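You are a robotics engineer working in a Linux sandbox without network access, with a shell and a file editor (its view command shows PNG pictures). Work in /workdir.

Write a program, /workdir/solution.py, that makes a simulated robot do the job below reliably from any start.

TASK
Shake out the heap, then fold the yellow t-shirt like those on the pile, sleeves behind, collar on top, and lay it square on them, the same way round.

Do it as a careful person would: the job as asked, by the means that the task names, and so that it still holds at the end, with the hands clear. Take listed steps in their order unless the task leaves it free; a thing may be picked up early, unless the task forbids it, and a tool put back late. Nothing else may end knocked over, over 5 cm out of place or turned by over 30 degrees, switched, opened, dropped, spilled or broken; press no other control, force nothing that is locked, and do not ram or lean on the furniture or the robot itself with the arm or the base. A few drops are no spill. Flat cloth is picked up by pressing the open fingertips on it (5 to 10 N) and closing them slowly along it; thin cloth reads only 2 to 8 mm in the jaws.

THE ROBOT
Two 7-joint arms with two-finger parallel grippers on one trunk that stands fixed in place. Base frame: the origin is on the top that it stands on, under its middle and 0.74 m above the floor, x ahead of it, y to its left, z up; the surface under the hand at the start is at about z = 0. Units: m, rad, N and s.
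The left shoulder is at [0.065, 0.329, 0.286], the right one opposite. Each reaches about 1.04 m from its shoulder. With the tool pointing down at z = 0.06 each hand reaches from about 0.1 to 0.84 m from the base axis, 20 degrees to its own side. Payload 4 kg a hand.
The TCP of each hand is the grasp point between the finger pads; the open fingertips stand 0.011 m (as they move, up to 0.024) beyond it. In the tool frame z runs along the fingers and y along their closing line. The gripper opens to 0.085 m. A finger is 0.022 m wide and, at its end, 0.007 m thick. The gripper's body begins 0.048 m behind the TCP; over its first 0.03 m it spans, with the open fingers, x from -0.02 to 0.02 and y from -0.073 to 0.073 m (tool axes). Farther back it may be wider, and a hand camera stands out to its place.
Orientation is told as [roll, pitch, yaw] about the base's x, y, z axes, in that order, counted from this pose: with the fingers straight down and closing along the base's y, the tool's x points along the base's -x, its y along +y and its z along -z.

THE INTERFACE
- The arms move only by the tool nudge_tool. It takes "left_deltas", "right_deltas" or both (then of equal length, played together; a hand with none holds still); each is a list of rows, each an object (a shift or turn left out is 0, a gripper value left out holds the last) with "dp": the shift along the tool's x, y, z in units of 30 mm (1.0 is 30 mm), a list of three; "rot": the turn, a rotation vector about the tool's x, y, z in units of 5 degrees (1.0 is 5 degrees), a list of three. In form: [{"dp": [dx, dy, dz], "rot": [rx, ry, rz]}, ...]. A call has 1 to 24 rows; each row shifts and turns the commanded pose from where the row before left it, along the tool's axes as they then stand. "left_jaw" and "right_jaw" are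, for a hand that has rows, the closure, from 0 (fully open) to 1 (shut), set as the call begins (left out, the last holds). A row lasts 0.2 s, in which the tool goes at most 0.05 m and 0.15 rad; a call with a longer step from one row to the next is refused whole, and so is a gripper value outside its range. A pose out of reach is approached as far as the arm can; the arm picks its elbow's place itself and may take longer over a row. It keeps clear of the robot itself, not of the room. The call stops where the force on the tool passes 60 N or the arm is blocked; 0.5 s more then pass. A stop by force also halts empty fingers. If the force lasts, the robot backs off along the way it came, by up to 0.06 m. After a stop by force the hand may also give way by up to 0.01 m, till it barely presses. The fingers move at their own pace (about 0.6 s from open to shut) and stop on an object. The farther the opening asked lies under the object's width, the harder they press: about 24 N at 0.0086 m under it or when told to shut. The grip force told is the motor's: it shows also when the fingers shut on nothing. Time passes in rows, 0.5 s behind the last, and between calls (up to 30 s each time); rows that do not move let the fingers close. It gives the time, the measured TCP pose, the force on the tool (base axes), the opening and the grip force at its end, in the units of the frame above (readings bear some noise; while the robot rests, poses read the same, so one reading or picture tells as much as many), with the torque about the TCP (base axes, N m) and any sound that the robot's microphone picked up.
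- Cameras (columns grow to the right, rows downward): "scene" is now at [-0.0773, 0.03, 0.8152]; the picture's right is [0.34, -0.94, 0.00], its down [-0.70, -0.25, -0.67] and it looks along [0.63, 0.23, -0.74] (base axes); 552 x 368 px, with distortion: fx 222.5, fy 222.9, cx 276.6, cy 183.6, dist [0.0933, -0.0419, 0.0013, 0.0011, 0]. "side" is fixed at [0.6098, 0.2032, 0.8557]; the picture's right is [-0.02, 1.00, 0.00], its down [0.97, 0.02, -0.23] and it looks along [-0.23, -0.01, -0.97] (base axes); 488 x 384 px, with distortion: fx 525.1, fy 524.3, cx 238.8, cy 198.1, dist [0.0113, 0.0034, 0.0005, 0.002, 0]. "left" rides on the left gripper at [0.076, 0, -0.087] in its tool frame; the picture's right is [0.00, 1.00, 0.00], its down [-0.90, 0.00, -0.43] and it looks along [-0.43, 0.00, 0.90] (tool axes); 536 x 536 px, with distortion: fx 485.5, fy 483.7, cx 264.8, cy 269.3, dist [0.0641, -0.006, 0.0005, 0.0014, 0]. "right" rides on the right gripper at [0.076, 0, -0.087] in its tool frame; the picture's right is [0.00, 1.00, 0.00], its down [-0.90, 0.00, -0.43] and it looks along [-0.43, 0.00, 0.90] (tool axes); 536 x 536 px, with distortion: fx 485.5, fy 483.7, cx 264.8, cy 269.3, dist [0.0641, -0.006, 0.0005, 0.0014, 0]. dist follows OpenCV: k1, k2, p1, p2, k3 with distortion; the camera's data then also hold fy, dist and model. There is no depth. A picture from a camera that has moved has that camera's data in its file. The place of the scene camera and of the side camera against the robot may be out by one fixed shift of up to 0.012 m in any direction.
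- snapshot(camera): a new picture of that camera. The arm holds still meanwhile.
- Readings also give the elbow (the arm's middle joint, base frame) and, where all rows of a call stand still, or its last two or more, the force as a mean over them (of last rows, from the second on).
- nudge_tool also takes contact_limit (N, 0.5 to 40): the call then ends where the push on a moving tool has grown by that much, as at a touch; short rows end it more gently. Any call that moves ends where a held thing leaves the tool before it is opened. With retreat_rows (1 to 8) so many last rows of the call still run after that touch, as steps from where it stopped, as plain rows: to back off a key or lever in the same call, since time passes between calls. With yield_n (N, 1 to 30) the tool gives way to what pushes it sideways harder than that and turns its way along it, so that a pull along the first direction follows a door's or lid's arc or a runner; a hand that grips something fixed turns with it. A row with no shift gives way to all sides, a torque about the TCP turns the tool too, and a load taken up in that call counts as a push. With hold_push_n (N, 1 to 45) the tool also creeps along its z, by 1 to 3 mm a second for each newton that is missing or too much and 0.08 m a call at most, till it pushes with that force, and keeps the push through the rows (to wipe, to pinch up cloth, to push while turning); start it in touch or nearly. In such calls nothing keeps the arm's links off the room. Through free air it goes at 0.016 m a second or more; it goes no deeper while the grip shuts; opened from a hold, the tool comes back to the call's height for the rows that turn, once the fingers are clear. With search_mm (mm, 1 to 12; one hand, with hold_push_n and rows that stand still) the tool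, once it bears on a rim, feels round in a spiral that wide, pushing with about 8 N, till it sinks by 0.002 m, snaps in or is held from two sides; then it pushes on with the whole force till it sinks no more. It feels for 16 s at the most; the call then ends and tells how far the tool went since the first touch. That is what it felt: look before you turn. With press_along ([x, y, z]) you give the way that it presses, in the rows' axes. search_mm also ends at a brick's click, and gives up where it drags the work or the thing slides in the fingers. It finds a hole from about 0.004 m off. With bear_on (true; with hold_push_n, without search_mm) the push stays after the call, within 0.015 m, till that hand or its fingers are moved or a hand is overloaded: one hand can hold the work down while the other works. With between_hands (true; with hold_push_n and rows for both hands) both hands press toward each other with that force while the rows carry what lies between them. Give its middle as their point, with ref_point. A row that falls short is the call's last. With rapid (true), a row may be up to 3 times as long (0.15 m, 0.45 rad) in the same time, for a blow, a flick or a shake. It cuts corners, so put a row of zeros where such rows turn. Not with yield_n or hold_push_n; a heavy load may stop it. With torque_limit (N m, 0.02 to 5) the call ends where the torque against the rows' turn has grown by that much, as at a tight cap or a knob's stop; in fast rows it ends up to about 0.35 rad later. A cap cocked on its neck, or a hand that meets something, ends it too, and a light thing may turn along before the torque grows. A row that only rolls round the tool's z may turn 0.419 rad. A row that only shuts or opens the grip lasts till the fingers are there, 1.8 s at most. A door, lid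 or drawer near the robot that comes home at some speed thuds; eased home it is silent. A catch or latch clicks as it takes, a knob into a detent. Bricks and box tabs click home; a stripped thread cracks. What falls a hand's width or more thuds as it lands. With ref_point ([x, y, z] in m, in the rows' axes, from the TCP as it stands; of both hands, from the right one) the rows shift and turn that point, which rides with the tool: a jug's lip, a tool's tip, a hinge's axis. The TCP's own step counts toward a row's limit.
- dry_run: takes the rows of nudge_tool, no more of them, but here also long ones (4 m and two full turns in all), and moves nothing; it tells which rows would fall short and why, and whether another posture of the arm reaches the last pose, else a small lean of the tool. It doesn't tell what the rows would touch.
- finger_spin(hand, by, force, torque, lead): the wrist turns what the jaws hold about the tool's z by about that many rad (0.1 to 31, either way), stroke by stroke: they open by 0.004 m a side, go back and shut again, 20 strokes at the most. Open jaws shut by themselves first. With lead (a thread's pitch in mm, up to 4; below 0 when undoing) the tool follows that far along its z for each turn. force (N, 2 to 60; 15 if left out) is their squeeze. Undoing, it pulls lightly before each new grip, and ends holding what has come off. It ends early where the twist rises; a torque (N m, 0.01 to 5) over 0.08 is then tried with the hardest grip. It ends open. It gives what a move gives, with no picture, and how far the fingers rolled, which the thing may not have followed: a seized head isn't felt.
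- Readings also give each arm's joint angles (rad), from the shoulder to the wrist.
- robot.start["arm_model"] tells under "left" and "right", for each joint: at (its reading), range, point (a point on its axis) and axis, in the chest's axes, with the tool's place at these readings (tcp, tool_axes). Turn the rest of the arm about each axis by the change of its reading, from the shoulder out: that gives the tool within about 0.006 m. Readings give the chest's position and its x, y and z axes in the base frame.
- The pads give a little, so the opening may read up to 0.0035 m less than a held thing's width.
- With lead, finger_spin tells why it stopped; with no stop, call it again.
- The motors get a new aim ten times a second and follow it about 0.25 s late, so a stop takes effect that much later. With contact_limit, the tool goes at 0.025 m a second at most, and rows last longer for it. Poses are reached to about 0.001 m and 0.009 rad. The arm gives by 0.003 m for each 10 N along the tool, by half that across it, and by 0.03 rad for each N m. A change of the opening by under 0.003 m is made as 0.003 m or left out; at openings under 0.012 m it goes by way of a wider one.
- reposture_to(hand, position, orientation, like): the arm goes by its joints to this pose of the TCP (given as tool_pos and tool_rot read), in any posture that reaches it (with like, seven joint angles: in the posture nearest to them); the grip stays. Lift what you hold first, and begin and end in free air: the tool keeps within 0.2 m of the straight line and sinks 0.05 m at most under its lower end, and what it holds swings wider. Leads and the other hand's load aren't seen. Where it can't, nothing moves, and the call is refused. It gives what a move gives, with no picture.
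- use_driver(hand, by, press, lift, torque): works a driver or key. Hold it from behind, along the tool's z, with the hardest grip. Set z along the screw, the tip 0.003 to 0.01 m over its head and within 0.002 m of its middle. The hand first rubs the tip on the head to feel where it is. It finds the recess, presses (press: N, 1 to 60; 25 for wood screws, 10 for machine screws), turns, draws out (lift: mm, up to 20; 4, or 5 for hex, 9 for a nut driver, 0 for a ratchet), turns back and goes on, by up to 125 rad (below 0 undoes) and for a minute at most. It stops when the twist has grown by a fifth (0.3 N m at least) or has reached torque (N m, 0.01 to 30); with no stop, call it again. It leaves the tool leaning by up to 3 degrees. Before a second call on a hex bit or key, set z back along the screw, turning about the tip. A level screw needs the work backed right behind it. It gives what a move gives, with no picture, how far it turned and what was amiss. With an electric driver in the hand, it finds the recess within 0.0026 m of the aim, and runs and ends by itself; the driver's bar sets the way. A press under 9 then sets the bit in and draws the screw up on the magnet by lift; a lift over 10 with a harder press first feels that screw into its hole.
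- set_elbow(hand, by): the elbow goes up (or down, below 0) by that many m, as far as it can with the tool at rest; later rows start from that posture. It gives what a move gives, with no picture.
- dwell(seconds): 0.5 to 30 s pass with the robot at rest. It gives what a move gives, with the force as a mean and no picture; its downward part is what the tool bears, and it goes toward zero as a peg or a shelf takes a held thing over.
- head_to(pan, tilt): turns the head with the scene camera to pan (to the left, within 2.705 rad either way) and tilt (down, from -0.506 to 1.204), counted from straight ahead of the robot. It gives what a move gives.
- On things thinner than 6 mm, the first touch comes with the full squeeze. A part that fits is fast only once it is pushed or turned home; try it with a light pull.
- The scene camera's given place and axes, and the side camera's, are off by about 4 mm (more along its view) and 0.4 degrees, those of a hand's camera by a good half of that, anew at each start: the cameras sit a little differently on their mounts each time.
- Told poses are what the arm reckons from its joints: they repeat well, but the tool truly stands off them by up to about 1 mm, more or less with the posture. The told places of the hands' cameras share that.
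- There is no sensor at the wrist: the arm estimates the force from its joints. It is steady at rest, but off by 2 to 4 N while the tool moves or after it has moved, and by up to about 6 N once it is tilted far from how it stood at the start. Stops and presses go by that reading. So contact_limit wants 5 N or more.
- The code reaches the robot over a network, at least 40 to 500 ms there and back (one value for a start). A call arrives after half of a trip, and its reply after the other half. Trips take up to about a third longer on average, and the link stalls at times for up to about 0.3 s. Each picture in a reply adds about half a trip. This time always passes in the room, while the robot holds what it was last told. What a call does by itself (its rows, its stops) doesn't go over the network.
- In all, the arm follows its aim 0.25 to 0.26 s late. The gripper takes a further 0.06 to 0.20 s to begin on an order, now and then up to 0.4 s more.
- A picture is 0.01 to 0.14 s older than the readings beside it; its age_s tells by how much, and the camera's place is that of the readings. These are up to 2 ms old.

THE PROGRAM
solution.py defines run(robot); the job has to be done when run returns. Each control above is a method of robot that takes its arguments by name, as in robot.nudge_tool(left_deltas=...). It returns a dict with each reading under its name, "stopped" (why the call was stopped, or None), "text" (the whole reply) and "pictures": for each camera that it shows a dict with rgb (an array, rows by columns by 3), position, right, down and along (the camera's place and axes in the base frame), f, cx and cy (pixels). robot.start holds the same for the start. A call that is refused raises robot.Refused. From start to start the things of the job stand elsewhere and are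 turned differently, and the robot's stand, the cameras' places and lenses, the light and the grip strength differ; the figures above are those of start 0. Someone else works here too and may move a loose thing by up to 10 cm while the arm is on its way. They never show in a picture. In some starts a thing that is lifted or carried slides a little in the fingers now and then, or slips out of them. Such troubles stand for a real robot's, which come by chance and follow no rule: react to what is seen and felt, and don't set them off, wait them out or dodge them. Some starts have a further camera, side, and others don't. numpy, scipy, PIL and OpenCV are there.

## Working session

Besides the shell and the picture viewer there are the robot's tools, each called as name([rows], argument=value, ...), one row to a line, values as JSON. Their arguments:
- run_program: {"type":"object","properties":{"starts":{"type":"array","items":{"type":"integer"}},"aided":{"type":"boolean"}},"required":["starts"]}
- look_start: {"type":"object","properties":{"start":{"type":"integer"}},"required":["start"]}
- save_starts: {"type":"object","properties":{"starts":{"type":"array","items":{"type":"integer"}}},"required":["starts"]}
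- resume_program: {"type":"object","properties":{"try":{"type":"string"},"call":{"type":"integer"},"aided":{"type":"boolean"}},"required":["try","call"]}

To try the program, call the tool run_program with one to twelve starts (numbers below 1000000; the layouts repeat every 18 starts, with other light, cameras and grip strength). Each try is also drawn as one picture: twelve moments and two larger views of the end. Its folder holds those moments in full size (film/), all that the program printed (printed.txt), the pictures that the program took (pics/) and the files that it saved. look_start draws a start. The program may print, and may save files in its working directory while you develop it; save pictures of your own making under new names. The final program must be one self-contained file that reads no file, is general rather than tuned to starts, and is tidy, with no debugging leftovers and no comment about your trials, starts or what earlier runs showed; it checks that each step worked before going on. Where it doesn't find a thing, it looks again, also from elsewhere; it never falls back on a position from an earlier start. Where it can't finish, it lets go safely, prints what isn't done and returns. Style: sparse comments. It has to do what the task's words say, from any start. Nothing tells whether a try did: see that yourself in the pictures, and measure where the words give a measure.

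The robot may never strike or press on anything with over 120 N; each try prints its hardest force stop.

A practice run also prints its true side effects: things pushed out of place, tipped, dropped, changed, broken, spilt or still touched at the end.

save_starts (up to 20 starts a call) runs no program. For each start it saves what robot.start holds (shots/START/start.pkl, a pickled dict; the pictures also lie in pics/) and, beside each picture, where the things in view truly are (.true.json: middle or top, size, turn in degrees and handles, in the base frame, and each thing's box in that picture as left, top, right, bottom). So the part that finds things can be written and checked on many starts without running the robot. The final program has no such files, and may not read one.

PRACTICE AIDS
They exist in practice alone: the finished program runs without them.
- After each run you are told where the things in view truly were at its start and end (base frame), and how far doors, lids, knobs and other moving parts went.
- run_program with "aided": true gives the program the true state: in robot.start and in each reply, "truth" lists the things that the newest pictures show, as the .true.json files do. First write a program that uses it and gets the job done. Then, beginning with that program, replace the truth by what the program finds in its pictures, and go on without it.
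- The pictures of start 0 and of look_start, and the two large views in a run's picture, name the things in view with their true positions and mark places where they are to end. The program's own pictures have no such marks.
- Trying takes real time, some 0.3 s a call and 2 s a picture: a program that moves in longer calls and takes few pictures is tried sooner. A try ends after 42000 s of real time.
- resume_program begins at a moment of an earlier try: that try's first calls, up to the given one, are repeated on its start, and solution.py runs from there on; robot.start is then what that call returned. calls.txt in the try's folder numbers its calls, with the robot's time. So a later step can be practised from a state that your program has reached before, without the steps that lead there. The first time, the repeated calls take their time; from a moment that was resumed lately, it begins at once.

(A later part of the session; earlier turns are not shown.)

View /workdir/dev/v/a.png

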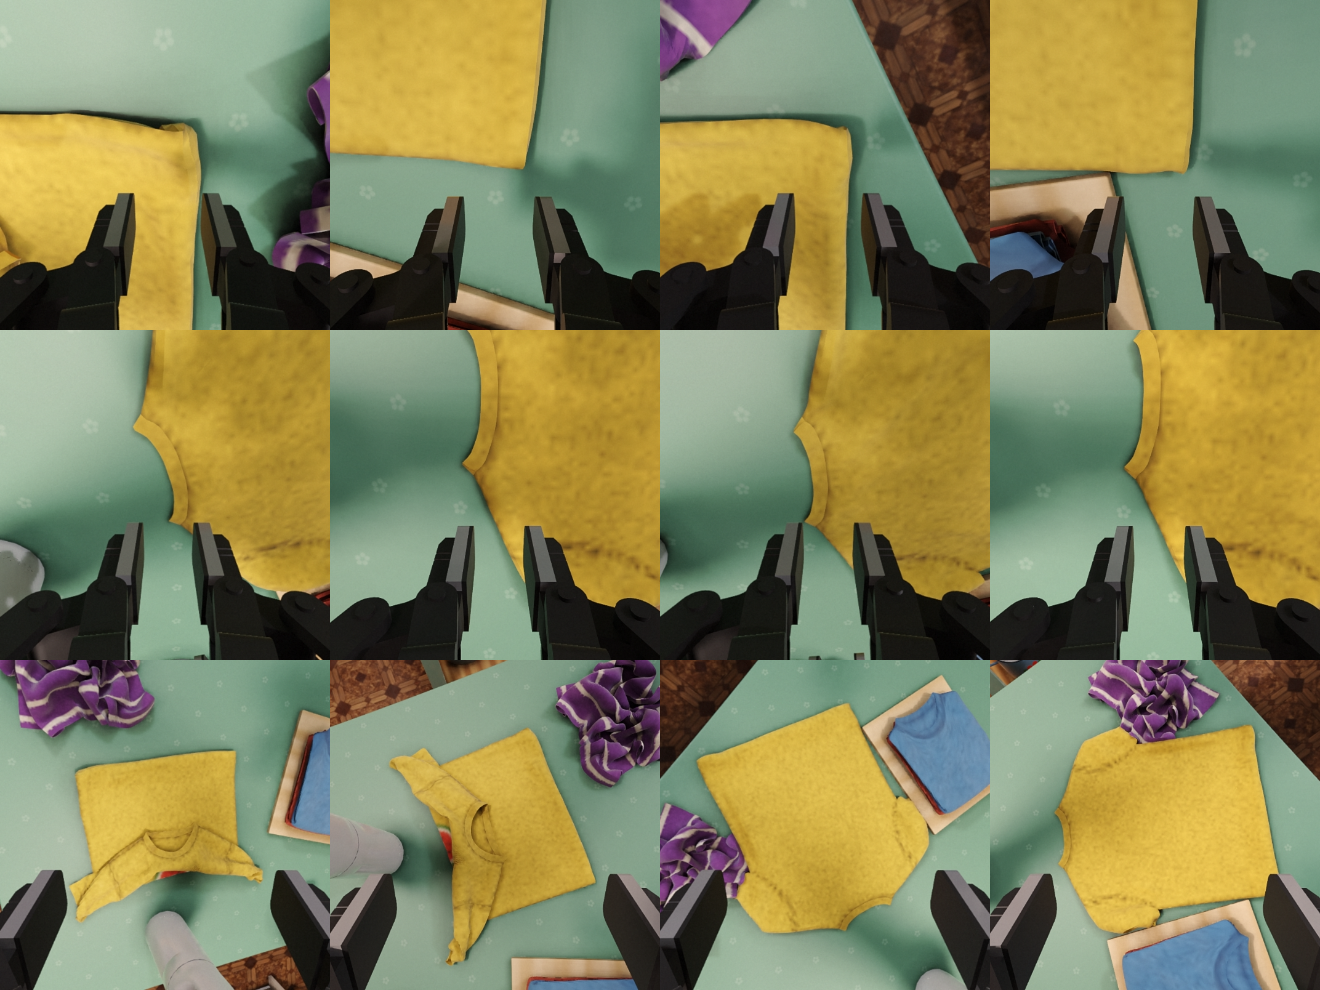

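```bash
cd /workdir/dev; wc -l src/*; md5sum ../solution.py; cat src/1_arm.py src/2_see.py
```

```text
  400 src/1_arm.py
  228 src/2_see.py
  153 src/3_shape.py
  107 src/4_plan.py
  496 src/5_job.py
   19 src/6_run.py
   37 src/8_log.py
 1440 total
587b27501e4ba9ce8069a4b848143e8c  ../solution.py
"""Shake out the yellow t-shirt, fold it, and lay it on the pile.

The heap is lifted by two far corners and laid out, lifted again by its hem and laid flat on its
front. Both sides are folded in, the collar end is folded over, and the packet is carried to the pile.
"""
import contextlib
import math

import cv2
import numpy as np
from scipy.ndimage import map_coordinates
from scipy.optimize import least_squares
from scipy.spatial.transform import Rotation

HANDS = ('left', 'right')
SIDE = {'left': 1.0, 'right': -1.0}
SHOULDER = {h: np.array([0.06, 0.33 * SIDE[h], 0.286]) for h in HANDS}
UPPER, FORE, HAND = 0.421, 0.314, 0.309
TIP = 0.0237                      # TCP to fingertips at small openings
FULL = 0.085
CAMERA = np.array([0.076, 0.0, -0.087])
DOWN = np.diag([-1.0, 1.0, -1.0])
UP = np.array([0.0, 0.0, 1.0])
norm = np.linalg.norm


class Trouble(Exception):
    """A step went wrong in a way that a fresh look may mend."""


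class Missed(Trouble):
    """The cloth lies much as it did, and the step can be tried again."""


class Slipped(Trouble):
    """A hand has lost the cloth."""


class OutOfReach(Trouble):
    """An arm can't get to its pose by this way."""


def vec(*a):
    return np.array(a, float)


def unit(v):
    return v / np.maximum(norm(v, axis=-1, keepdims=True), 1e-9)


def heading(a):
    return np.stack([np.cos(a), np.sin(a)], -1)


def bearing(v):
    return np.arctan2(v[..., 1], v[..., 0])


def perp(v):
    return np.stack([-v[..., 1], v[..., 0]], -1)


def wrap(a):
    return (a + math.pi) % (2 * math.pi) - math.pi


def swing(old, new):
    """The turn between two lines from the right hand to the left that doesn't cross the arms."""
    return wrap(bearing(new) - math.pi / 2) - wrap(bearing(old) - math.pi / 2)


def over(v):
    return np.maximum(v, 0)


def mixes(*choices):
    return [a.ravel() for a in np.meshgrid(*choices)]


# A pose is [x, y, z, yaw, lean x, lean y]; the lean is the way the fingers point, in rad off the vertical.

def tilt(lean):
    v = np.stack([lean[..., 1], -lean[..., 0], 0 * lean[..., 0]], -1)
    return Rotation.from_rotvec(v.reshape(-1, 3)).as_matrix().reshape(v.shape + (3,))


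def axes(q):
    c, s = np.cos(q[..., 3]), np.sin(q[..., 3])
    o = 0 * c
    return tilt(q[..., 4:]) @ np.stack([-c, -s, o, -s, c, o, o, o, o - 1], -1).reshape(c.shape + (3, 3))


def to_pose(h, p, R, roll=0.0):
    """The pose at p with axes R whose yaw puts the last joint nearest to roll."""
    lean = unit(R[..., :2, 2]) * np.arccos(np.clip(-R[..., 2:, 2], -1, 1))
    yaw = bearing(-(np.swapaxes(tilt(lean), -1, -2) @ R)[..., 0])
    q = np.concatenate([p, yaw[..., None], lean], -1)
    q[..., 3] += 2 * math.pi * SIDE[h] * np.round((roll_joint(h, q) - roll) / (2 * math.pi))
    return q


def shifted(q, dz=0.0, dxy=(0.0, 0.0)):
    return q + vec(dxy[0], dxy[1], dz, 0, 0, 0)


def fingertips(q):
    return q[:3] + TIP * axes(q)[:, 2]


def azimuth(h, q):
    d = q[..., :2] - HAND * np.sin(q[..., 4:]) - SHOULDER[h][:2]
    return np.arctan2(d[..., 1], np.maximum(d[..., 0], 0.02))


def roll_joint(h, q):
    return math.pi - SIDE[h] * (q[..., 3] - azimuth(h, q))


def posture(h, q, R):
    """Elbow, wrist, shoulder-to-wrist distance and wrist bend, with the elbow up."""
    wrist = q[..., :3] - HAND * R[..., 2]
    span = norm(wrist - SHOULDER[h], axis=-1, keepdims=True)
    e = (wrist - SHOULDER[h]) / span
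    c = np.minimum(span, UPPER + FORE - 1e-3)
    a = np.clip((UPPER ** 2 - FORE ** 2 + c * c) / (2 * c), -UPPER, UPPER)
    elbow = SHOULDER[h] + a * e + np.sqrt(UPPER ** 2 - a * a) * unit(UP - e * e[..., 2:])
    return elbow, wrist, span[..., 0], np.arccos(np.clip((unit(wrist - elbow) * R[..., 2]).sum(-1), -1, 1))


HAND_BALLS = np.array([[0, 0, 0, .022], [0, .035, -.05, .03], [0, -.035, -.05, .03], [.072, .03, -.105, .028],
                       [.072, -.03, -.105, .028], [0, 0, -.1, .048], [0, 0, -.16, .048], [0, 0, -.23, .05]])
RADII = np.r_[HAND_BALLS[:, 3], np.full(7, 0.055)]
POSTS = np.array([[0, 0, .04], [0, 0, .12], [-.01, 0, .2], [-.04, 0, .3], [-.06, 0, .45], [-.08, 0, .6], [-.06, 0, .78]]
                 + [[.06, y, z] for y in (-.33, .33) for z in (.04, .12, .2, .286)])


def balls(h, q, R=None):
    R = axes(q) if R is None else R
    elbow, wrist, _, _ = posture(h, q, R)
    links = [wrist + (elbow - wrist) * t for t in (0, .25, .5, .75, 1)]
    links += [elbow + (SHOULDER[h] - elbow) * t for t in (.25, .5)]
    return np.concatenate([q[..., None, :3] + HAND_BALLS[:, :3] @ np.swapaxes(R, -1, -2), np.stack(links, -2)], -2)


def gaps(a, b):
    """Distances between two sets of points, along their last two axes."""
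    square = (a * a).sum(-1)[..., :, None] + (b * b).sum(-1)[..., None, :] - 2 * a @ np.swapaxes(b, -1, -2)
    return np.sqrt(over(square))


def clearance(left, right):
    return (gaps(balls('left', left), balls('right', right)) - RADII[:, None] - RADII).min((-1, -2))


def roll_cost(roll):
    return (over(np.abs(roll) - 2.65) / 0.25) ** 2


def strain(h, q):
    """Zero for an easy pose; it grows near the arm's limits, an upright upper arm and the robot's posts."""
    R = axes(q)
    elbow, wrist, span, bend = posture(h, q, R)
    radius = norm(wrist[..., :2] - SHOULDER[h][:2], axis=-1)
    ahead = ((elbow - SHOULDER[h])[..., :2] * unit((wrist - SHOULDER[h])[..., :2])).sum(-1)
    room = (gaps(balls(h, q, R), POSTS) - RADII[:, None] - 0.05).min((-1, -2))
    return ((over(span - 0.70) / 0.02) ** 2 + (over(0.26 - span) / 0.01) ** 2 + (over(bend - 1.65) / 0.2) ** 2
            + roll_cost(roll_joint(h, q)) + (over(0.04 - room) / 0.015) ** 2
            + (over(0.24 - radius) / 0.12) ** 2 + (over(0.08 - ahead) / 0.12) ** 2)


def poses_at(point, yaws, leans, gap=0.0):
    """Poses with the fingertips over the point and their lowest corner at its height."""
    q = np.zeros((len(leans), 6))
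    q[:, :3], q[:, 3], q[:, 4:] = point, yaws, leans
    R = axes(q)
    q[:, :3] -= TIP * R[:, :, 2]
    q[:, 2] += 0.011 * np.abs(R[:, 2, 0]) + (gap / 2 + 0.007) * np.abs(R[:, 2, 1])
    return q


LEANS = np.array([(a, b) for a in np.arange(-8, 9) * 0.12 for b in np.arange(-8, 9) * 0.12 if a * a + b * b < 1])


def carry_options(h, point, yaw, lean=(0.0, 0.0), before=None):
    q = poses_at(point, yaw, LEANS + lean)
    most = 1.2 if point[2] > 0.12 else 0.9
    cost = strain(h, q) + 3 * (LEANS ** 2).sum(1) + 20 * over(norm(q[:, 4:], axis=1) - most)
    if before is not None:
        cost += ((q[:, 4:] - before[4:]) ** 2).sum(1)
    return q, cost


def slide(yaw, inward, gap):
    """How far a hand slides inward before it shuts, so that its inner finger doesn't drag the shirt outward."""
    closing = perp(heading(yaw))
    share = (closing * inward).sum(-1, keepdims=True)
    return closing * share * np.abs(share) * gap / 2


def lean_cost(lean):
    return 5 * lean ** 2 + 20 * lean ** 4


def pinch_guess(h, points, inward):
    """A quick guess at the cost of many pinches, from the sideways lean that the arm's reach asks for."""
    lean = np.arange(-6, 7) * 0.1
    wrists = points[:, None] + (HAND + TIP) * np.sin(lean)[:, None] * perp(inward)[:, None]
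    span = norm(wrists - SHOULDER[h][:2], axis=-1)
    cost = lean_cost(lean) + (over(span - 0.72) / 0.035) ** 2 + (over(0.25 - span) / 0.02) ** 2
    return cost.min(1) + (over(0.17 - points[:, 0]) / 0.05) ** 2


def pinch_options(h, xy, inward, slack, later=(), scoop=0.0, gap=0.0, centred=False):
    """Pinches that close on xy along the inward way, give or take slack, with the outer finger a little lower.

    later lists the places that the hand will go to, each with the turn it will have made by then.
    If centred, a turned or leaning hand is shifted so that its fingers' lowest corners straddle the way.
    """
    base = bearing(inward) - math.pi / 2
    base += round((SIDE[h] * math.pi - base) / math.pi) * math.pi
    half, off, lean, dip = mixes([-1, 0, 1], np.linspace(-slack, slack, 7), np.arange(-7, 8) * 0.09,
                                 np.unique([scoop, scoop / 2]))
    yaws = base + half * math.pi + off
    leans = lean[:, None] * heading(yaws) + dip[:, None] * heading(bearing(inward) + off)
    q = poses_at(vec(*xy, 0), yaws, leans, gap)
    q[:, :2] -= slide(yaws, inward, gap)
    if centred:
        corner = np.interp(lean, [-0.4, -0.12, 0.12, 0.4], [-0.008, 0, 0, 0.008])
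        q[:, :2] += np.outer(gap / 2 * np.sin(off), perp(inward)) + corner[:, None] * heading(yaws)
    roll = roll_joint(h, q)
    cost = strain(h, q) + lean_cost(lean) + 2 * off ** 2 + 8 * (scoop - dip) + 0.01 * roll ** 2
    rolls = [roll_joint(h, q * vec(0, 0, 0, 1, 0, 0) + vec(*place, 0, turn, 0, 0)) for place, turn in later]
    return q, cost + over(roll_cost(np.array([roll + 2 * SIDE[h] * off, *rolls])).max(0) - roll_cost(roll))


def look_options(h, target, height, aside):
    """Poses whose camera looks down at the target, preferably from the hand's own side."""
    dx, dy, rise, turn = mixes(np.arange(-5, 4) * 0.07, np.arange(-7, 8) * 0.05, [0.0, -0.08], [-0.6, 0.0, 0.6])
    offset = np.stack([dx, dy, height + rise], 1)
    along = -unit(offset)
    outward = np.c_[heading(bearing(target - SHOULDER[h][:2]) + turn), 0 * turn]
    upward = unit(outward - (outward * along).sum(1, keepdims=True) * along)
    x, z = unit(0.903 * upward - 0.43 * along), unit(0.903 * along + 0.43 * upward)
    R = np.stack([x, np.cross(z, x), z], -1)
    q = to_pose(h, vec(*target, 0) + offset - R @ CAMERA, R)
    return q, strain(h, q) + 20 * (dx ** 2 + (dy - aside * SIDE[h]) ** 2) - 8 * rise + 0.3 * turn ** 2


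def choose(options, room=0.03, keep=40, lift=0.0, before=None):
    """The cheapest poses and their cost; the arms keep clear there, when lifted and on the way from before."""
    def passed(h, q):
        return [q] + ([shifted(q, lift)] if lift else []) + ([(q + before[h]) / 2] if before else [])

    order = {h: np.argsort(cost)[:keep] for h, (_, cost) in options.items()}
    best = {h: options[h][0][order[h][0]] for h in options}
    if len(options) < 2 or clearance(*(np.array(passed(h, best[h])) for h in HANDS)).min() > room:
        return best, sum(cost.min() for _, cost in options.values())
    (ql, cl), (qr, cr) = [(options[h][0][order[h]], options[h][1][order[h]]) for h in HANDS]
    apart = np.inf
    for left, right in zip(passed('left', ql), passed('right', qr)):
        a, b = balls('left', left), balls('right', right)
        between = gaps(a.reshape(-1, 3), b.reshape(-1, 3)).reshape(len(a), -1, len(b), len(RADII))
        apart = np.minimum(apart, (between - RADII[:, None, None] - RADII).min((1, 3)))
    total = cl[:, None] + cr + (over(room - apart) / 0.012) ** 2
    i, j = np.unravel_index(total.argmin(), total.shape)
    if apart[i, j] < room / 2 and keep < 160:
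        return choose(options, room, 160, lift, before)
    return {'left': ql[i], 'right': qr[j]}, total[i, j]


def parked(h):
    return vec(0.38, 0.5 * SIDE[h], 0.3, SIDE[h] * (math.pi + 0.4), 0, 0)


def or_parked(options):
    return {h: options.get(h, (parked(h)[None], np.zeros(1))) for h in HANDS}


class Arms:
    """Both arms, moved through lists of stages; a stage maps each moving hand to a pose."""

    def __init__(self, robot):
        self.robot, self.last, self.aim = robot, {}, {}
        self.settle(robot.start)

    def pose(self, h):
        R = Rotation.from_euler('xyz', self.last[h + '_tool_rot']).as_matrix() @ DOWN
        return to_pose(h, vec(*self.last[h + '_tool_pos']), R, self.last[h + '_joint angles'][6])

    def settle(self, readings):
        """Takes the aims afresh from readings made at rest."""
        self.last = {**self.last, **readings}
        self.aim = {h: self.pose(h) for h in HANDS}

    def opening(self, h):
        return self.last[h + '_grip_width']

    def rows(self, stages, step, turn):
        now, rows = {h: self.aim[h] for h in stages[0]}, []
        for stage, size in zip(stages, np.broadcast_to(step, len(stages))):
            change = {h: stage[h] - now[h] for h in now}
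            n = max(1, *(math.ceil(max(norm(d[:3]) / size, norm(d[3:]) / turn) - 1e-6) for d in change.values()))
            rows += [{h: now[h] + change[h] * (i + 1) / n for h in now} for i in range(n)]
            now = stage
        return rows

    def call(self, rows, jaws=None, **options):
        """One nudge; tells whether it ran to its end."""
        for h in rows[0]:
            q = np.array([self.aim[h]] + [row[h] for row in rows])
            R = axes(q)
            back = np.swapaxes(R[:-1], 1, 2)
            shifts = (back @ np.diff(q[:, :3], axis=0)[..., None])[..., 0] / 0.03
            turns = Rotation.from_matrix(back @ R[1:]).as_rotvec() / math.radians(5)
            options[h + '_deltas'] = [{'dp': s.tolist(), 'rot': t.tolist()} for s, t in zip(shifts, turns)]
            if jaws and h in jaws:
                options[h + '_jaw'] = 1 - jaws[h] / FULL
        self.last = self.robot.nudge_tool(**options)
        whole = not self.last['stopped'] and 'out of reach' not in self.last['text']
        for h in rows[0]:
            self.aim[h] = rows[-1][h].copy() if whole else self.pose(h)
            if whole and 'hold_push_n' in options:
                self.aim[h][:3] = self.pose(h)[:3] + 0.0003 * options['hold_push_n'] * axes(self.aim[h])[:, 2]
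        return whole

    def move(self, stages, step=0.045, jaws=None, rapid=False, holding=False):
        """Plays the stages, passing by rows that are out of reach."""
        turn, options = (0.35, {'rapid': True}) if rapid else (0.135, {})
        rows, misses = self.rows(stages, step, turn), 0
        while rows:
            part = rows[:math.ceil(len(rows) / math.ceil(len(rows) / 24))]
            if self.call(part, jaws, **options):
                rows = rows[len(part):]
                continue
            stopped = self.last['stopped'] or ''
            if stopped and 'left the tool' not in stopped:
                raise Trouble(stopped)
            if stopped and holding:
                raise Slipped('the shirt slipped out of a hand')
            misses += 1
            off = [sum(norm((row[h] - self.aim[h]) * vec(1, 1, 1, .2, .2, .2)) for h in row) for row in part]
            rest = rows[np.argmin(off) + misses:]
            if not rest and max(norm(rows[-1][h][:3] - self.aim[h][:3]) for h in rows[-1]) < 0.015:
                return
            if misses > 4:
                raise OutOfReach('a pose is out of reach')
            rest = rest or rows[-1:]
            rows = self.rows(rest[:1], max(np.atleast_1d(step)), turn) + rest[1:]

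    def travel(self, goal, jaws=None):
        """Takes the empty hands to the goal by a way on which the arms keep clear of each other."""
        now, goal = dict(self.aim), {**self.aim, **goal}
        high = {h: shifted(now[h], over(min(goal[h][2], 0.3) - now[h][2])) for h in HANDS}
        above = {h: shifted(goal[h], over(min(now[h][2], 0.3) - goal[h][2])) for h in HANDS}
        ways = [[goal], [high, above, goal]]
        for a, b in (HANDS, HANDS[::-1]):
            ways += [[{a: goal[a], b: now[b]}, goal], [{a: now[a], b: parked(b)}, {a: goal[a], b: parked(b)}, goal]]
        ways.append([{h: parked(h) for h in HANDS}, goal])
        least = min(0.04, clearance(now['left'], now['right']), clearance(goal['left'], goal['right']))

        def cost(way):
            rows = self.rows(way, 0.03, 0.15)
            q = {h: np.array([row[h] for row in rows]) for h in HANDS}
            tight = over(least - 0.003 - clearance(q['left'], q['right']).min())
            return len(rows) * 0.02 + (tight / 0.005) ** 2 + sum(strain(h, q[h]).max() for h in HANDS)

        try:
            self.move(min(ways, key=cost), 0.09, jaws, rapid=True)
        except OutOfReach:
            for h in HANDS:
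                self.reposture(h, parked(h))
            self.move([goal], 0.09, jaws, rapid=True)

    def reposture(self, h, q):
        """Goes to the pose by the joints, in the plain elbow-up posture that the reach model assumes."""
        R = axes(q)
        elbow, wrist, _, bend = posture(h, q, R)
        upper, fore = unit(elbow - SHOULDER[h]), unit(wrist - elbow)
        like = [-SIDE[h] * azimuth(h, q), math.acos(upper[2]), 0, math.acos(min(upper @ fore, 1)), 0, bend,
                roll_joint(h, q)]
        try:
            self.last = self.robot.reposture_to(hand=h, position=q[:3].tolist(), like=[float(a) for a in like],
                                                orientation=Rotation.from_matrix(R @ DOWN).as_euler('xyz').tolist())
        except self.robot.Refused:
            return
        self.aim[h] = self.pose(h)

    def wound_up(self, limit):
        return [h for h in HANDS if abs(self.last[h + '_joint angles'][2]) > limit]

    def unwind(self, limit):
        for h in self.wound_up(limit):
            self.reposture(h, self.aim[h])

    def raise_elbows(self):
        """Lifts an elbow that has swung in toward the other arm or the trunk."""
        for h in HANDS:
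            elbow, wrist, _, _ = posture(h, self.aim[h], axes(self.aim[h]))
            if SIDE[h] * (elbow - self.last[h + '_elbow'])[:2] @ perp(unit((wrist - SHOULDER[h])[:2])) > 0.045:
                self.last = self.robot.set_elbow(hand=h, by=0.3)


# Pictures are resampled onto a level plane, as maps whose rows run along x and whose columns run along y.

CELL = 0.002
CORNER = vec(-0.1, -0.7)
GRID = CORNER + CELL * np.stack(np.meshgrid(np.arange(560), np.arange(760), indexing='ij'), -1)


def project(picture, points):
    d = points - np.asarray(picture['position'])
    depth = d @ np.asarray(picture['along'])
    x, y = (d @ np.asarray(picture[k]) / np.maximum(depth, 1e-3) for k in ('right', 'down'))
    k1, k2, p1, p2, k3 = picture.get('dist', [0] * 5)
    r2 = np.minimum(x * x + y * y, 3.0)
    scale = 1 + r2 * (k1 + r2 * (k2 + r2 * k3))
    u = picture['f'] * (x * scale + 2 * p1 * x * y + p2 * (r2 + 2 * x * x)) + picture['cx']
    v = picture.get('fy', picture['f']) * (y * scale + p1 * (r2 + 2 * y * y) + 2 * p2 * x * y) + picture['cy']
    return np.where((r2 < 2.6)[..., None], np.stack([u, v], -1), -100.0), depth


def disc(radius):
    n = 2 * int(round(radius / CELL)) + 1
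    return cv2.getStructuringElement(cv2.MORPH_ELLIPSE, (n, n))


def grown(mask, radius):
    return cv2.distanceTransform((~mask).astype(np.uint8), cv2.DIST_L2, 5) * CELL <= radius


def opened(mask, radius):
    return cv2.morphologyEx(mask.astype(np.uint8), cv2.MORPH_OPEN, disc(radius)) > 0


def closed(mask, radius):
    return cv2.morphologyEx(mask.astype(np.uint8), cv2.MORPH_CLOSE, disc(radius)) > 0


def blurred(chart, size):
    return cv2.GaussianBlur(chart, (0, 0), size / CELL)


def blob(mask):
    """The largest patch of the mask, with its holes filled."""
    contours, _ = cv2.findContours(mask.astype(np.uint8), cv2.RETR_EXTERNAL, cv2.CHAIN_APPROX_NONE)
    out = np.zeros(mask.shape, np.uint8)
    if contours:
        cv2.drawContours(out, [max(contours, key=cv2.contourArea)], 0, 1, -1)
    return out > 0


def outline(mask):
    contours, _ = cv2.findContours(mask.astype(np.uint8), cv2.RETR_EXTERNAL, cv2.CHAIN_APPROX_NONE)
    return CORNER + CELL * max(contours, key=cv2.contourArea)[:, 0, ::-1]


def polygon(points):
    out = np.zeros(GRID.shape[:2], np.uint8)
    cv2.fillPoly(out, [np.int32(np.round((points - CORNER) / CELL))[:, ::-1].copy()], 1)
    return out > 0


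def hull(mask):
    return polygon(cv2.convexHull(outline(mask).astype(np.float32))[:, 0])


def sample(chart, points):
    i, j = np.moveaxis(np.int32(np.round((points - CORNER) / CELL)), -1, 0)
    return chart[np.clip(i, 0, chart.shape[0] - 1), np.clip(j, 0, chart.shape[1] - 1)]


def area(mask):
    return mask.sum() * CELL ** 2


class View:
    """One picture, without the parts that the robot hides."""

    def __init__(self, camera, picture, readings):
        self.camera, self.picture, self.maps = camera, picture, {}
        rows, columns = picture['rgb'].shape[:2]
        self.clear = np.zeros((rows, columns), np.uint8)
        self.clear[2:-2, 2:-2] = 1
        if camera in HANDS:
            v, u = (np.mgrid[:rows, :columns] - vec(picture['cy'], picture['cx'])[:, None, None]) / picture['f']
            between = 0.32 if readings.get(camera + '_grip_width', FULL) > 0.08 else -1
            self.clear[(v > 0.12) & (np.abs(u) > between)] = 0
        parts = [(POSTS[0], POSTS[4], 0.075)]
        for h in HANDS:
            tcp, elbow = vec(*readings[h + '_tool_pos']), vec(*readings[h + '_elbow'])
            R = Rotation.from_euler('xyz', readings[h + '_tool_rot']).as_matrix() @ DOWN
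            wrist = tcp - HAND * R[:, 2]
            parts += [(SHOULDER[h] * vec(1, 1, 0), SHOULDER[h], 0.06), (SHOULDER[h], elbow, 0.07), (elbow, wrist, 0.06)]
            if h != camera:
                parts += [(wrist, tcp, 0.075), (tcp + R @ CAMERA, tcp + R @ CAMERA - 0.04 * R[:, 2], 0.06)]
        for a, b, radius in parts:
            for pixel, depth in zip(*project(picture, np.linspace(a, b, 16))):
                if depth > 0.1 and pixel[0] != -100:
                    cv2.circle(self.clear, tuple(int(c) for c in pixel), int(picture['f'] * radius / depth), 0, -1)

    def on(self, z):
        """Hue, saturation and value on the plane at height z, and where they are seen."""
        if z not in self.maps:
            pixels = project(self.picture, np.dstack([GRID, np.full(GRID.shape[:2], z)]))[0].astype(np.float32)
            rgb = cv2.GaussianBlur(np.ascontiguousarray(self.picture['rgb']), (0, 0), 0.7)
            rgb = cv2.remap(rgb, pixels, None, cv2.INTER_LINEAR).astype(np.float32) / 255
            seen = cv2.remap(self.clear, pixels, None, cv2.INTER_NEAREST) > 0
            self.maps = {z: (*cv2.split(cv2.cvtColor(rgb, cv2.COLOR_RGB2HSV)), seen)}
        return self.maps[z]


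def green(hue, sat, val):
    return (hue > 72) & (hue < 178) & (sat > 0.06) & (val > 0.08)


def blue(hue, sat, val):
    return (hue > 190) & (hue < 232) & (sat > 0.25) & (val > 0.1)


def red(hue, sat, val):
    return ((hue < 17) | (hue > 345)) & (sat > 0.5) & (val > 0.35)


def yellow(hue, sat, val):
    """Cloth is told from wood and floor by comparison with the picture's strongest yellow."""
    sure = (hue > 34) & (hue < 60) & (sat > 0.56) & (val > 0.3)
    usual, full = (np.median(hue[sure]), np.percentile(sat[sure], 65)) if sure.sum() > 500 else (45, 0.78)
    return (hue > usual - 12) & (hue < usual + 16) & (sat > 0.76 * full) & (val > 0.1)


def vote(views, colour, z):
    """The share of the views that see the colour at each place, and where any sees; hand cameras come first."""
    count, total = np.zeros((2,) + GRID.shape[:2], np.float32)
    for view in views:
        *hsv, seen = view.on(z)
        weight = seen * (1.0 if view.camera in HANDS else 0.01)
        count += weight * colour(*hsv)
        total += weight
    return count / np.maximum(total, 1e-6), total > 0


def find_table(views):
    """Where the table's top is."""
    bare = opened(vote(views, green, 0.0)[0] > 0.4, 0.008)
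    if area(bare) < 0.1:
        raise Trouble('the table is not in sight')
    return hull(closed(bare, 0.02))


class Cloth:
    """The yellow shirt's shape as seen from above."""

    def __init__(self, views, within, z=0.003):
        self.views, self.z = views, z
        share, seen = vote(views, yellow, z)
        mask = opened(blurred(share * within, 0.002) > 0.55, 0.002)
        if area(blob(mask)) < 0.012:
            raise Trouble('the yellow t-shirt is not in sight')
        motif = opened(vote(views, red, z)[0] > 0.4, 0.004) & hull(blob(mask))
        self.mask = blob(closed(mask | grown(motif, 0.008), 0.004) if motif.any() else mask)
        self.area = area(self.mask)
        self.motif = area(motif & self.mask)
        self.outline = outline(self.mask)
        self.middle = GRID[self.mask].mean(0)
        self.whole = area(grown(self.mask, 0.006) & ~seen) < 0.0004

    def covers(self, points):
        return sample(self.mask, points)

    def edge(self, start, way, length):
        """The last point of the cloth on a ray, or None."""
        points = start + np.arange(0, length, 0.001)[:, None] * way
        inside = np.flatnonzero(self.covers(points))
        return points[inside[-1]] if len(inside) else None

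    def tip(self, near, way, radius):
        """The point of the outline about a place that lies farthest along a way."""
        points = self.outline[norm(self.outline - near, axis=1) < radius]
        return points[np.argmax(points @ way)] if len(points) else near


def box(points, way):
    """Middle, length along the way and width of the points' bounding box."""
    along, across = points @ way, points @ perp(way)
    middle = (along.max() + along.min()) / 2 * way + (across.max() + across.min()) / 2 * perp(way)
    return middle, np.ptp(along), np.ptp(across)


def long_axis(points):
    angles = np.arange(0, math.pi, 0.005)
    a, b = np.ptp(points @ heading(angles).T, axis=0), np.ptp(points @ perp(heading(angles)).T, axis=0)
    return heading(angles[np.argmin(np.where(a >= b, a * b, np.inf))])


class Pile:
    """The top shirt of the pile: its height, middle, size and the way that its collar points."""

    def __init__(self, views, top=None):
        if top is None:
            heights = np.arange(0.02, 0.091, 0.01)
            blur = [self.blur(views, z) for z in heights]
            i = int(np.clip(np.argmin(blur), 1, len(heights) - 2))
            bend = blur[i - 1] + blur[i + 1] - 2 * blur[i]
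            top = heights[i] + 0.005 * np.clip((blur[i - 1] - blur[i + 1]) / max(bend, 1e-9), -1, 1) + 0.008
        self.top = top
        self.mask = blob(opened(vote(views, blue, top - 0.008)[0] > 0.4, 0.004))
        if not 0.02 < area(self.mask) < 0.08:
            raise Trouble('the pile is not in sight')
        points = outline(self.mask)
        way = long_axis(points)
        self.middle, self.length, self.width = box(points, way)
        ends = [self.notch(points, way * s) for s in (1, -1)]
        self.way = way if ends[0] > ends[1] else -way

    @staticmethod
    def blur(views, z):
        share = vote(views, blue, z)[0]
        return area((share > 0.2) & (share < 0.8) & grown(blob(share > 0.8), 0.03))

    def notch(self, points, way):
        """How far an end falls short of a straight edge; a collar has a dip and sloping shoulders."""
        along, across = (points - self.middle) @ way, (points - self.middle) @ perp(way)
        end = (along > 0.25 * self.length) & (np.abs(across) < 0.4 * self.width)
        return self.length / 2 - along[end].mean()

    def corners(self, margin):
        a, b = self.way * (self.length / 2 + margin), perp(self.way) * (self.width / 2 + margin)
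        return self.middle + np.array([a + b, a - b, -a - b, -a + b])
```

```bash
cd /workdir/dev; cat src/3_shape.py src/4_plan.py
```

```text
# The shirt's own frame: s runs from the hem to the collar, t across it.

LENGTH, HALF, SLEEVE = 0.436, 0.158, 0.21
FOLD = 0.094                      # half the packet's width
TOLERANCE = 0.03                  # in the packet's size and place, with what the cameras add
TOP_EDGE = ([0, 0.03, 0.054, 0.064, 0.137, SLEEVE], LENGTH - vec(0.015, 0.011, 0, 0.01, 0.042, 0.07))
OPEN_SIDE = np.linspace((0.03, HALF + 0.001), (0.21, HALF + 0.006), 19)
FOLDED_SIDE = np.linspace((0.05, FOLD), (0.38, FOLD), 19)


def top_edge(t):
    return np.interp(np.abs(t), *TOP_EDGE)


class Frame:
    """Where the shirt lies: the middle of its hem, and the way from the collar to the hem."""

    def __init__(self, hem, way):
        self.hem, self.way, self.across = hem, way, perp(way)

    def at(self, s, t=0.0):
        return self.hem - np.multiply.outer(s, self.way) + np.multiply.outer(t, self.across)

    def local(self, points):
        return (self.hem - points) @ self.way, (points - self.hem) @ self.across

    def other_end(self):
        return Frame(self.at(LENGTH), -self.way)

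    def fitted(self, cloth, sides=(OPEN_SIDE, OPEN_SIDE)):
        """The frame moved so that the shirt's ends, and the known points (s, |t|) of its two sides, fit the cloth."""
        inner = cv2.distanceTransform(cloth.mask.astype(np.uint8), cv2.DIST_L2, 5)
        outer = cv2.distanceTransform((~cloth.mask).astype(np.uint8), cv2.DIST_L2, 5)
        distance = (outer - inner) * CELL
        edges = []
        for side, known in zip((1, -1), sides):
            t = np.arange(0.005, 0.135 if known is OPEN_SIDE else FOLD - 0.015, 0.01)
            edges += [np.c_[0 * t, side * t], np.c_[top_edge(t), side * t], known * (1, side)]
        edges = np.concatenate(edges)

        def moved(x):
            way = heading(bearing(self.way) + x[2] / 0.2)
            return Frame(self.at(LENGTH / 2) + x[:2] + way * LENGTH / 2, way)

        def misfit(x):
            return map_coordinates(distance, ((moved(x).at(*edges.T) - CORNER) / CELL).T, order=1, mode='nearest')

        x = np.zeros(3)
        for scale in (0.015, 0.004):
            x = least_squares(lambda y: misfit(y - 1), x + 1, loss='soft_l1', f_scale=scale, diff_step=1e-3).x - 1
        return moved(x)

    def side(self, cloth, side, s):
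        """How far the cloth reaches to one side at each s."""
        points = [cloth.edge(self.at(a), side * self.across, 0.3) for a in np.atleast_1d(s)]
        return np.array([0.0 if p is None else side * self.local(p)[1] for p in points])

    def ends(self, cloth, t, start=-0.08):
        """The least and the greatest s of the cloth at each t."""
        s = np.arange(start, 0.55, 0.001)
        inside = [s[cloth.covers(self.at(s, a + 0 * s))] for a in np.atleast_1d(t)]
        return np.array([(a.min(), a.max()) if len(a) else (0.0, 0.0) for a in inside]).T


def corners(cloth):
    points = cv2.approxPolyDP(cloth.outline.astype(np.float32), 0.005, True)[:, 0].astype(float)
    ring = heading(np.arange(24) * math.pi / 12) * 0.025
    return points[cloth.covers(points[:, None] + ring).mean(1) < 0.45]


def find_hem(cloth, expected=None):
    """The nearly straight edge between two square corners that is most like the hem, and how like it is."""
    best, found, points = 0.0, None, corners(cloth)
    t, s = np.linspace(-1, 1, 21), np.linspace(0.02, 0.15, 8)
    for i, a in enumerate(points):
        for b in points[:i]:
            half = norm(a - b) / 2
            if not 0.85 < half / HALF < 1.08:
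                continue
            way = perp(unit(a - b))
            frame = Frame((a + b) / 2, way * np.sign(way @ (a - cloth.middle)))
            edge = max((cloth.covers(frame.at(0.016 - bow * (1 - t * t), t * (half - 0.02)))
                        & ~cloth.covers(frame.at(-0.014 - bow * (1 - t * t), t * half))).mean() - 3 * abs(bow)
                       for bow in (-0.012, 0, 0.012, 0.024))
            sides = [(cloth.covers(frame.at(s, k * (half - 0.015 - 0.1 * s)))
                      & ~cloth.covers(frame.at(s, k * (half + 0.015 + 0.15 * s)))).mean() for k in (1, -1)]
            score = edge * (0.5 + 0.25 * sum(sides)) - 0.5 * abs(half / HALF - 1)
            if expected is not None and expected.way @ frame.way > 0.9 and norm(expected.hem - frame.hem) < 0.1:
                score += 0.15
            if score > best:
                best, found = score, frame
    return found, best


def lies_flat(cloth, frame):
    """Whether the body lies spread out with both sleeves beside it."""
    t, s = np.linspace(-0.12, 0.12, 13), np.arange(0.03, 0.21, 0.02)
    low, high = frame.ends(cloth, t)
    sides = np.array([frame.side(cloth, k, s) for k in (1, -1)])
    sleeves = [frame.side(cloth, k, np.arange(0.27, 0.38, 0.02)).max() for k in (1, -1)]
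    return (np.abs(low).max() < 0.02 and np.abs(high - top_edge(t)).max() < 0.022
            and np.abs(sides - HALF - 0.03 * s).max() < 0.022 and min(sleeves) > 0.178)


def lies_folded(cloth, frame, side):
    """Whether the shirt has its full length and a straight fold on that side; the hem's half may be narrower."""
    t, s = vec(-0.04, 0, 0.04), np.arange(0.04, 0.39, 0.02)
    low, high = frame.ends(cloth, t)
    wider = frame.side(cloth, side, s) - FOLD
    return (np.abs(low).max() < 0.03 and np.abs(high - top_edge(t)).max() < 0.03
            and wider.max() < 0.027 and (wider > np.where(s < 0.2, -0.042, -0.03)).all())


class Packet:
    """The folded shirt: its middle, size and the way that its collar points, which is near the given one."""

    def __init__(self, cloth, way):
        ways = heading(bearing(way) + np.arange(-0.3, 0.3, 0.005))
        spans = [np.subtract(*np.percentile(cloth.outline @ w.T, [93, 7], axis=0)) for w in (ways, perp(ways))]
        self.way = ways[np.argmin(spans[0] + 2 * spans[1])]
        self.middle, self.length, self.width = box(cloth.outline, self.way)
        self.cloth, self.frame = cloth, Frame(self.middle, self.way)

    def like(self, pile):
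        """Whether it is square, front up and of the pile's size."""
        return (self.cloth.motif > 0.0015 and self.cloth.area > 0.8 * self.length * self.width
                and max(abs(self.width - pile.width), abs(self.length - pile.length)) < TOLERANCE)

    def creases(self):
        """The area of its front on which every view shows the shading of a ridge."""
        front = ~grown(~self.cloth.mask, 0.022) & (self.frame.local(GRID)[0] > 0.065 - self.length / 2)
        shaded = []
        for view in self.cloth.views:
            *hsv, seen = view.on(self.cloth.z)
            plain = (front & seen & ~grown(~yellow(*hsv), 0.008)).astype(np.float32)
            light = plain * np.log(hsv[2] + 0.02)
            fine, broad = (blurred(light, size) / np.maximum(blurred(plain, size), 1e-3) for size in (0.003, 0.02))
            shaded.append(area(plain * np.abs(fine - broad) > 0.05))
        return min(shaded)

    def fills(self, pile):
        """Whether the cloth reaches into both corners of its fold and leaves no strip of the pile bare."""
        near = grown(self.cloth.mask, 0.027)
        return sample(near, self.frame.at(self.length / 2, vec(-0.5, 0.5) * self.width)).all() and near[pile.mask].all()

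    def beyond(self, pile):
        """How far each corner lies outside the pile's edges, along it and across it."""
        signs = np.array([(1, 1), (1, -1), (-1, -1), (-1, 1)])
        points = self.middle + (signs * (self.length, self.width) / 2) @ [self.way, perp(self.way)]
        reach = (points - pile.middle) @ np.array([pile.way, perp(pile.way)]).T * signs
        return reach - vec(pile.length, pile.width) / 2


GRIP = 0.072                      # from the middle to each hand at the collar end
ROOM = 0.02                       # between the arms, where they work side by side


class Lay:
    """A way to lay the shirt: half its outline, the s of the hands, their span and its hanging length.

    The pinches that follow are points (s, t), mirrored in t: at its sides for one hand, and with a weight
    at its ends for both.
    """

    def __init__(self, half, held, span, hang, ends, sides=()):
        self.outline = np.array(half + [(s, -t) for s, t in half[::-1]])
        self.held, self.span, self.hang, self.ends = held, span, hang, ends
        self.sides = [(s, k * t) for s, t in sides for k in (1, -1)]


AT_HEM, AT_COLLAR, AT_PACKET = (0.0, 0.14, 1.0), (0.42, GRIP, 1.0), (-0.018, GRIP, 2.0)
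FLAT = [(-0.005, 0.16), (0.22, 0.168), (0.27, 0.195), (0.365, 0.21), (0.44, 0.06)]
FROM_TIPS = Lay([(-0.03, 0.19), (0.2, 0.2), (0.33, 0.22)], 0.31, 0.40, 0.31, [AT_HEM])
FROM_COLLAR = Lay(FLAT, 0.42, 0.125, 0.42, [AT_HEM, AT_COLLAR])
FROM_HEM = Lay(FLAT, 0.021, 0.285, 0.425, [AT_COLLAR, AT_PACKET], [(0.025, 0.15), (0.35, 0.195)])


class Room:
    """The table's top and where other things stand on it."""

    def __init__(self, views):
        self.top = find_table(views)
        self.things = np.zeros_like(self.top)

    def update(self, views, cloth):
        bare, seen = vote(views, green, 0.0)
        shown = seen & (vote(views, yellow, 0.003)[0] < 0.2) & ~grown(cloth.mask, 0.004)
        self.things = np.where(shown, opened(self.top & shown & (bare < 0.3), 0.008), self.things)

    def weigh(self, options):
        """Adds to each pose's cost how near the hand comes to the table and the things on it."""
        q, cost = options
        hand = q[:, None, :3] + HAND_BALLS[1:, :3] @ np.swapaxes(axes(q), 1, 2)
        level = 0.06 * sample(self.things, hand[..., None, :2] + heading(np.arange(6)) * 0.015).any(-1)
        return q, cost + (over(level + HAND_BALLS[1:, 3] - 0.008 - hand[..., 2]).max(1) / 0.006) ** 2

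    def pinch_cost(self, points, inward, slack):
        """How hard it is to pinch at each hand's point; arms that would cross count as hard."""
        options = {h: self.weigh(pinch_options(h, p, inward, slack)) for h, p in points.items()}
        paths = [np.linspace(SHOULDER[h][:2], points.get(h, parked(h)[:2]), 30) for h in HANDS]
        return choose(or_parked(options), ROOM, 25, 0.1)[1] + 25 * (gaps(*paths).min() < 0.03)

    def best_hand(self, point, inward):
        """The cost of a pinch by the hand that finds it easier, and that hand."""
        return min((self.pinch_cost({h: point}, inward, 0.3), h) for h in HANDS)

    def cost(self, frame, lay):
        """How hard the arms would find the pinches on a shirt that lies there."""
        ends = [weight * self.pinch_cost({h: frame.at(max(s, 0.02), SIDE[h] * t) for h in HANDS}, frame.way, 0.3)
                for s, t, weight in lay.ends]
        return 2 * sum(ends) + sum(self.best_hand(frame.at(*point), frame.across)[0] for point in lay.sides)

    def crowding(self, lay, ways):
        """For each way and each place of the hem on a 1 cm grid, how much of the shirt would lie badly."""
        cost = (4.0 * self.things + 4.0 * ~self.top + 3 * (GRID[..., 0] < 0.02)).astype(np.float32)
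        for post in (*SHOULDER.values(), vec(0.02, 0, 0), vec(0.06, 0, 0)):
            cost[norm(GRID - post[:2], axis=-1) < 0.055] = 4
        cost, charts = cv2.blur(cost, (5, 5))[::5, ::5], []
        touched = [(s, k * t, weight) for s, t, weight in lay.ends + [(lay.held, lay.span / 2, 1)] for k in (1, -1)]
        touched += [(s, t, 1) for s, t in lay.sides]
        cells = np.moveaxis(np.indices((111, 111)), 0, -1) * 0.01
        for way in ways:
            frame = Frame(vec(0.55, 0.55), way)
            kernel = np.zeros(cells.shape[:2], np.float32)
            cv2.fillPoly(kernel, [np.int32(np.round(frame.at(*lay.outline.T) / 0.01))[:, ::-1].copy()], 1)
            for s, t, weight in touched:
                kernel += 8 * weight * over(1 - norm(cells - frame.at(s, t), axis=-1) / 0.045)
            charts.append(cv2.filter2D(cost, -1, kernel, borderType=cv2.BORDER_REPLICATE) / 20)
        return np.array(charts)

    def place(self, lay, like=None, mirrored=False):
        """The best frame to lay the shirt in, with the left hand at t > 0 unless mirrored."""
        half = lay.span / 2 * (-1 if mirrored else 1)
        ways, hems = heading(np.radians(np.arange(0, 360, 10))), GRID[::5, ::5]
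        crowd = self.crowding(lay, ways)
        if like:
            crowd += [15 * norm(Frame(hems, w).at(0.2) - like.at(0.2), axis=-1) ** 2 + 1 - w @ like.way for w in ways]
        k, i, j = np.nonzero(crowd < crowd.min() + 25)
        frames, crowd = Frame(hems[i, j], ways[k]), crowd[k, i, j]
        guess = crowd + sum(np.minimum(*(pinch_guess(h, frames.at(*point), frames.across) for h in HANDS))
                            for point in lay.sides)
        for s, t, weight in lay.ends + [(lay.held, half, 1)]:
            guess += weight * sum(pinch_guess(h, frames.at(s, SIDE[h] * t), frames.way) for h in HANDS)
            guess += 8 * over(-0.1 - frames.way[:, 0] * np.sign(t))
        best, found = np.inf, None
        for _ in range(30):
            n = guess.argmin()
            if guess[n] > best - 0.5:
                break
            frame = Frame(frames.hem[n], frames.way[n])
            drawn = frame.way * np.sign(LENGTH / 2 - lay.held)
            ends = {h: carry_options(h, vec(*frame.at(lay.held, SIDE[h] * half) + 0.04 * drawn, 0.03),
                                     SIDE[h] * math.pi, -0.5 * drawn) for h in HANDS}
            cost = crowd[n] + self.cost(frame, lay) + choose({h: self.weigh(ends[h]) for h in HANDS})[1]
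            if max(guess[n], cost) < best:
                best, found = max(guess[n], cost), frame
            guess[(k == k[n]) & (norm(frames.hem - frame.hem, axis=1) < 0.021)] = np.inf
        return found
```

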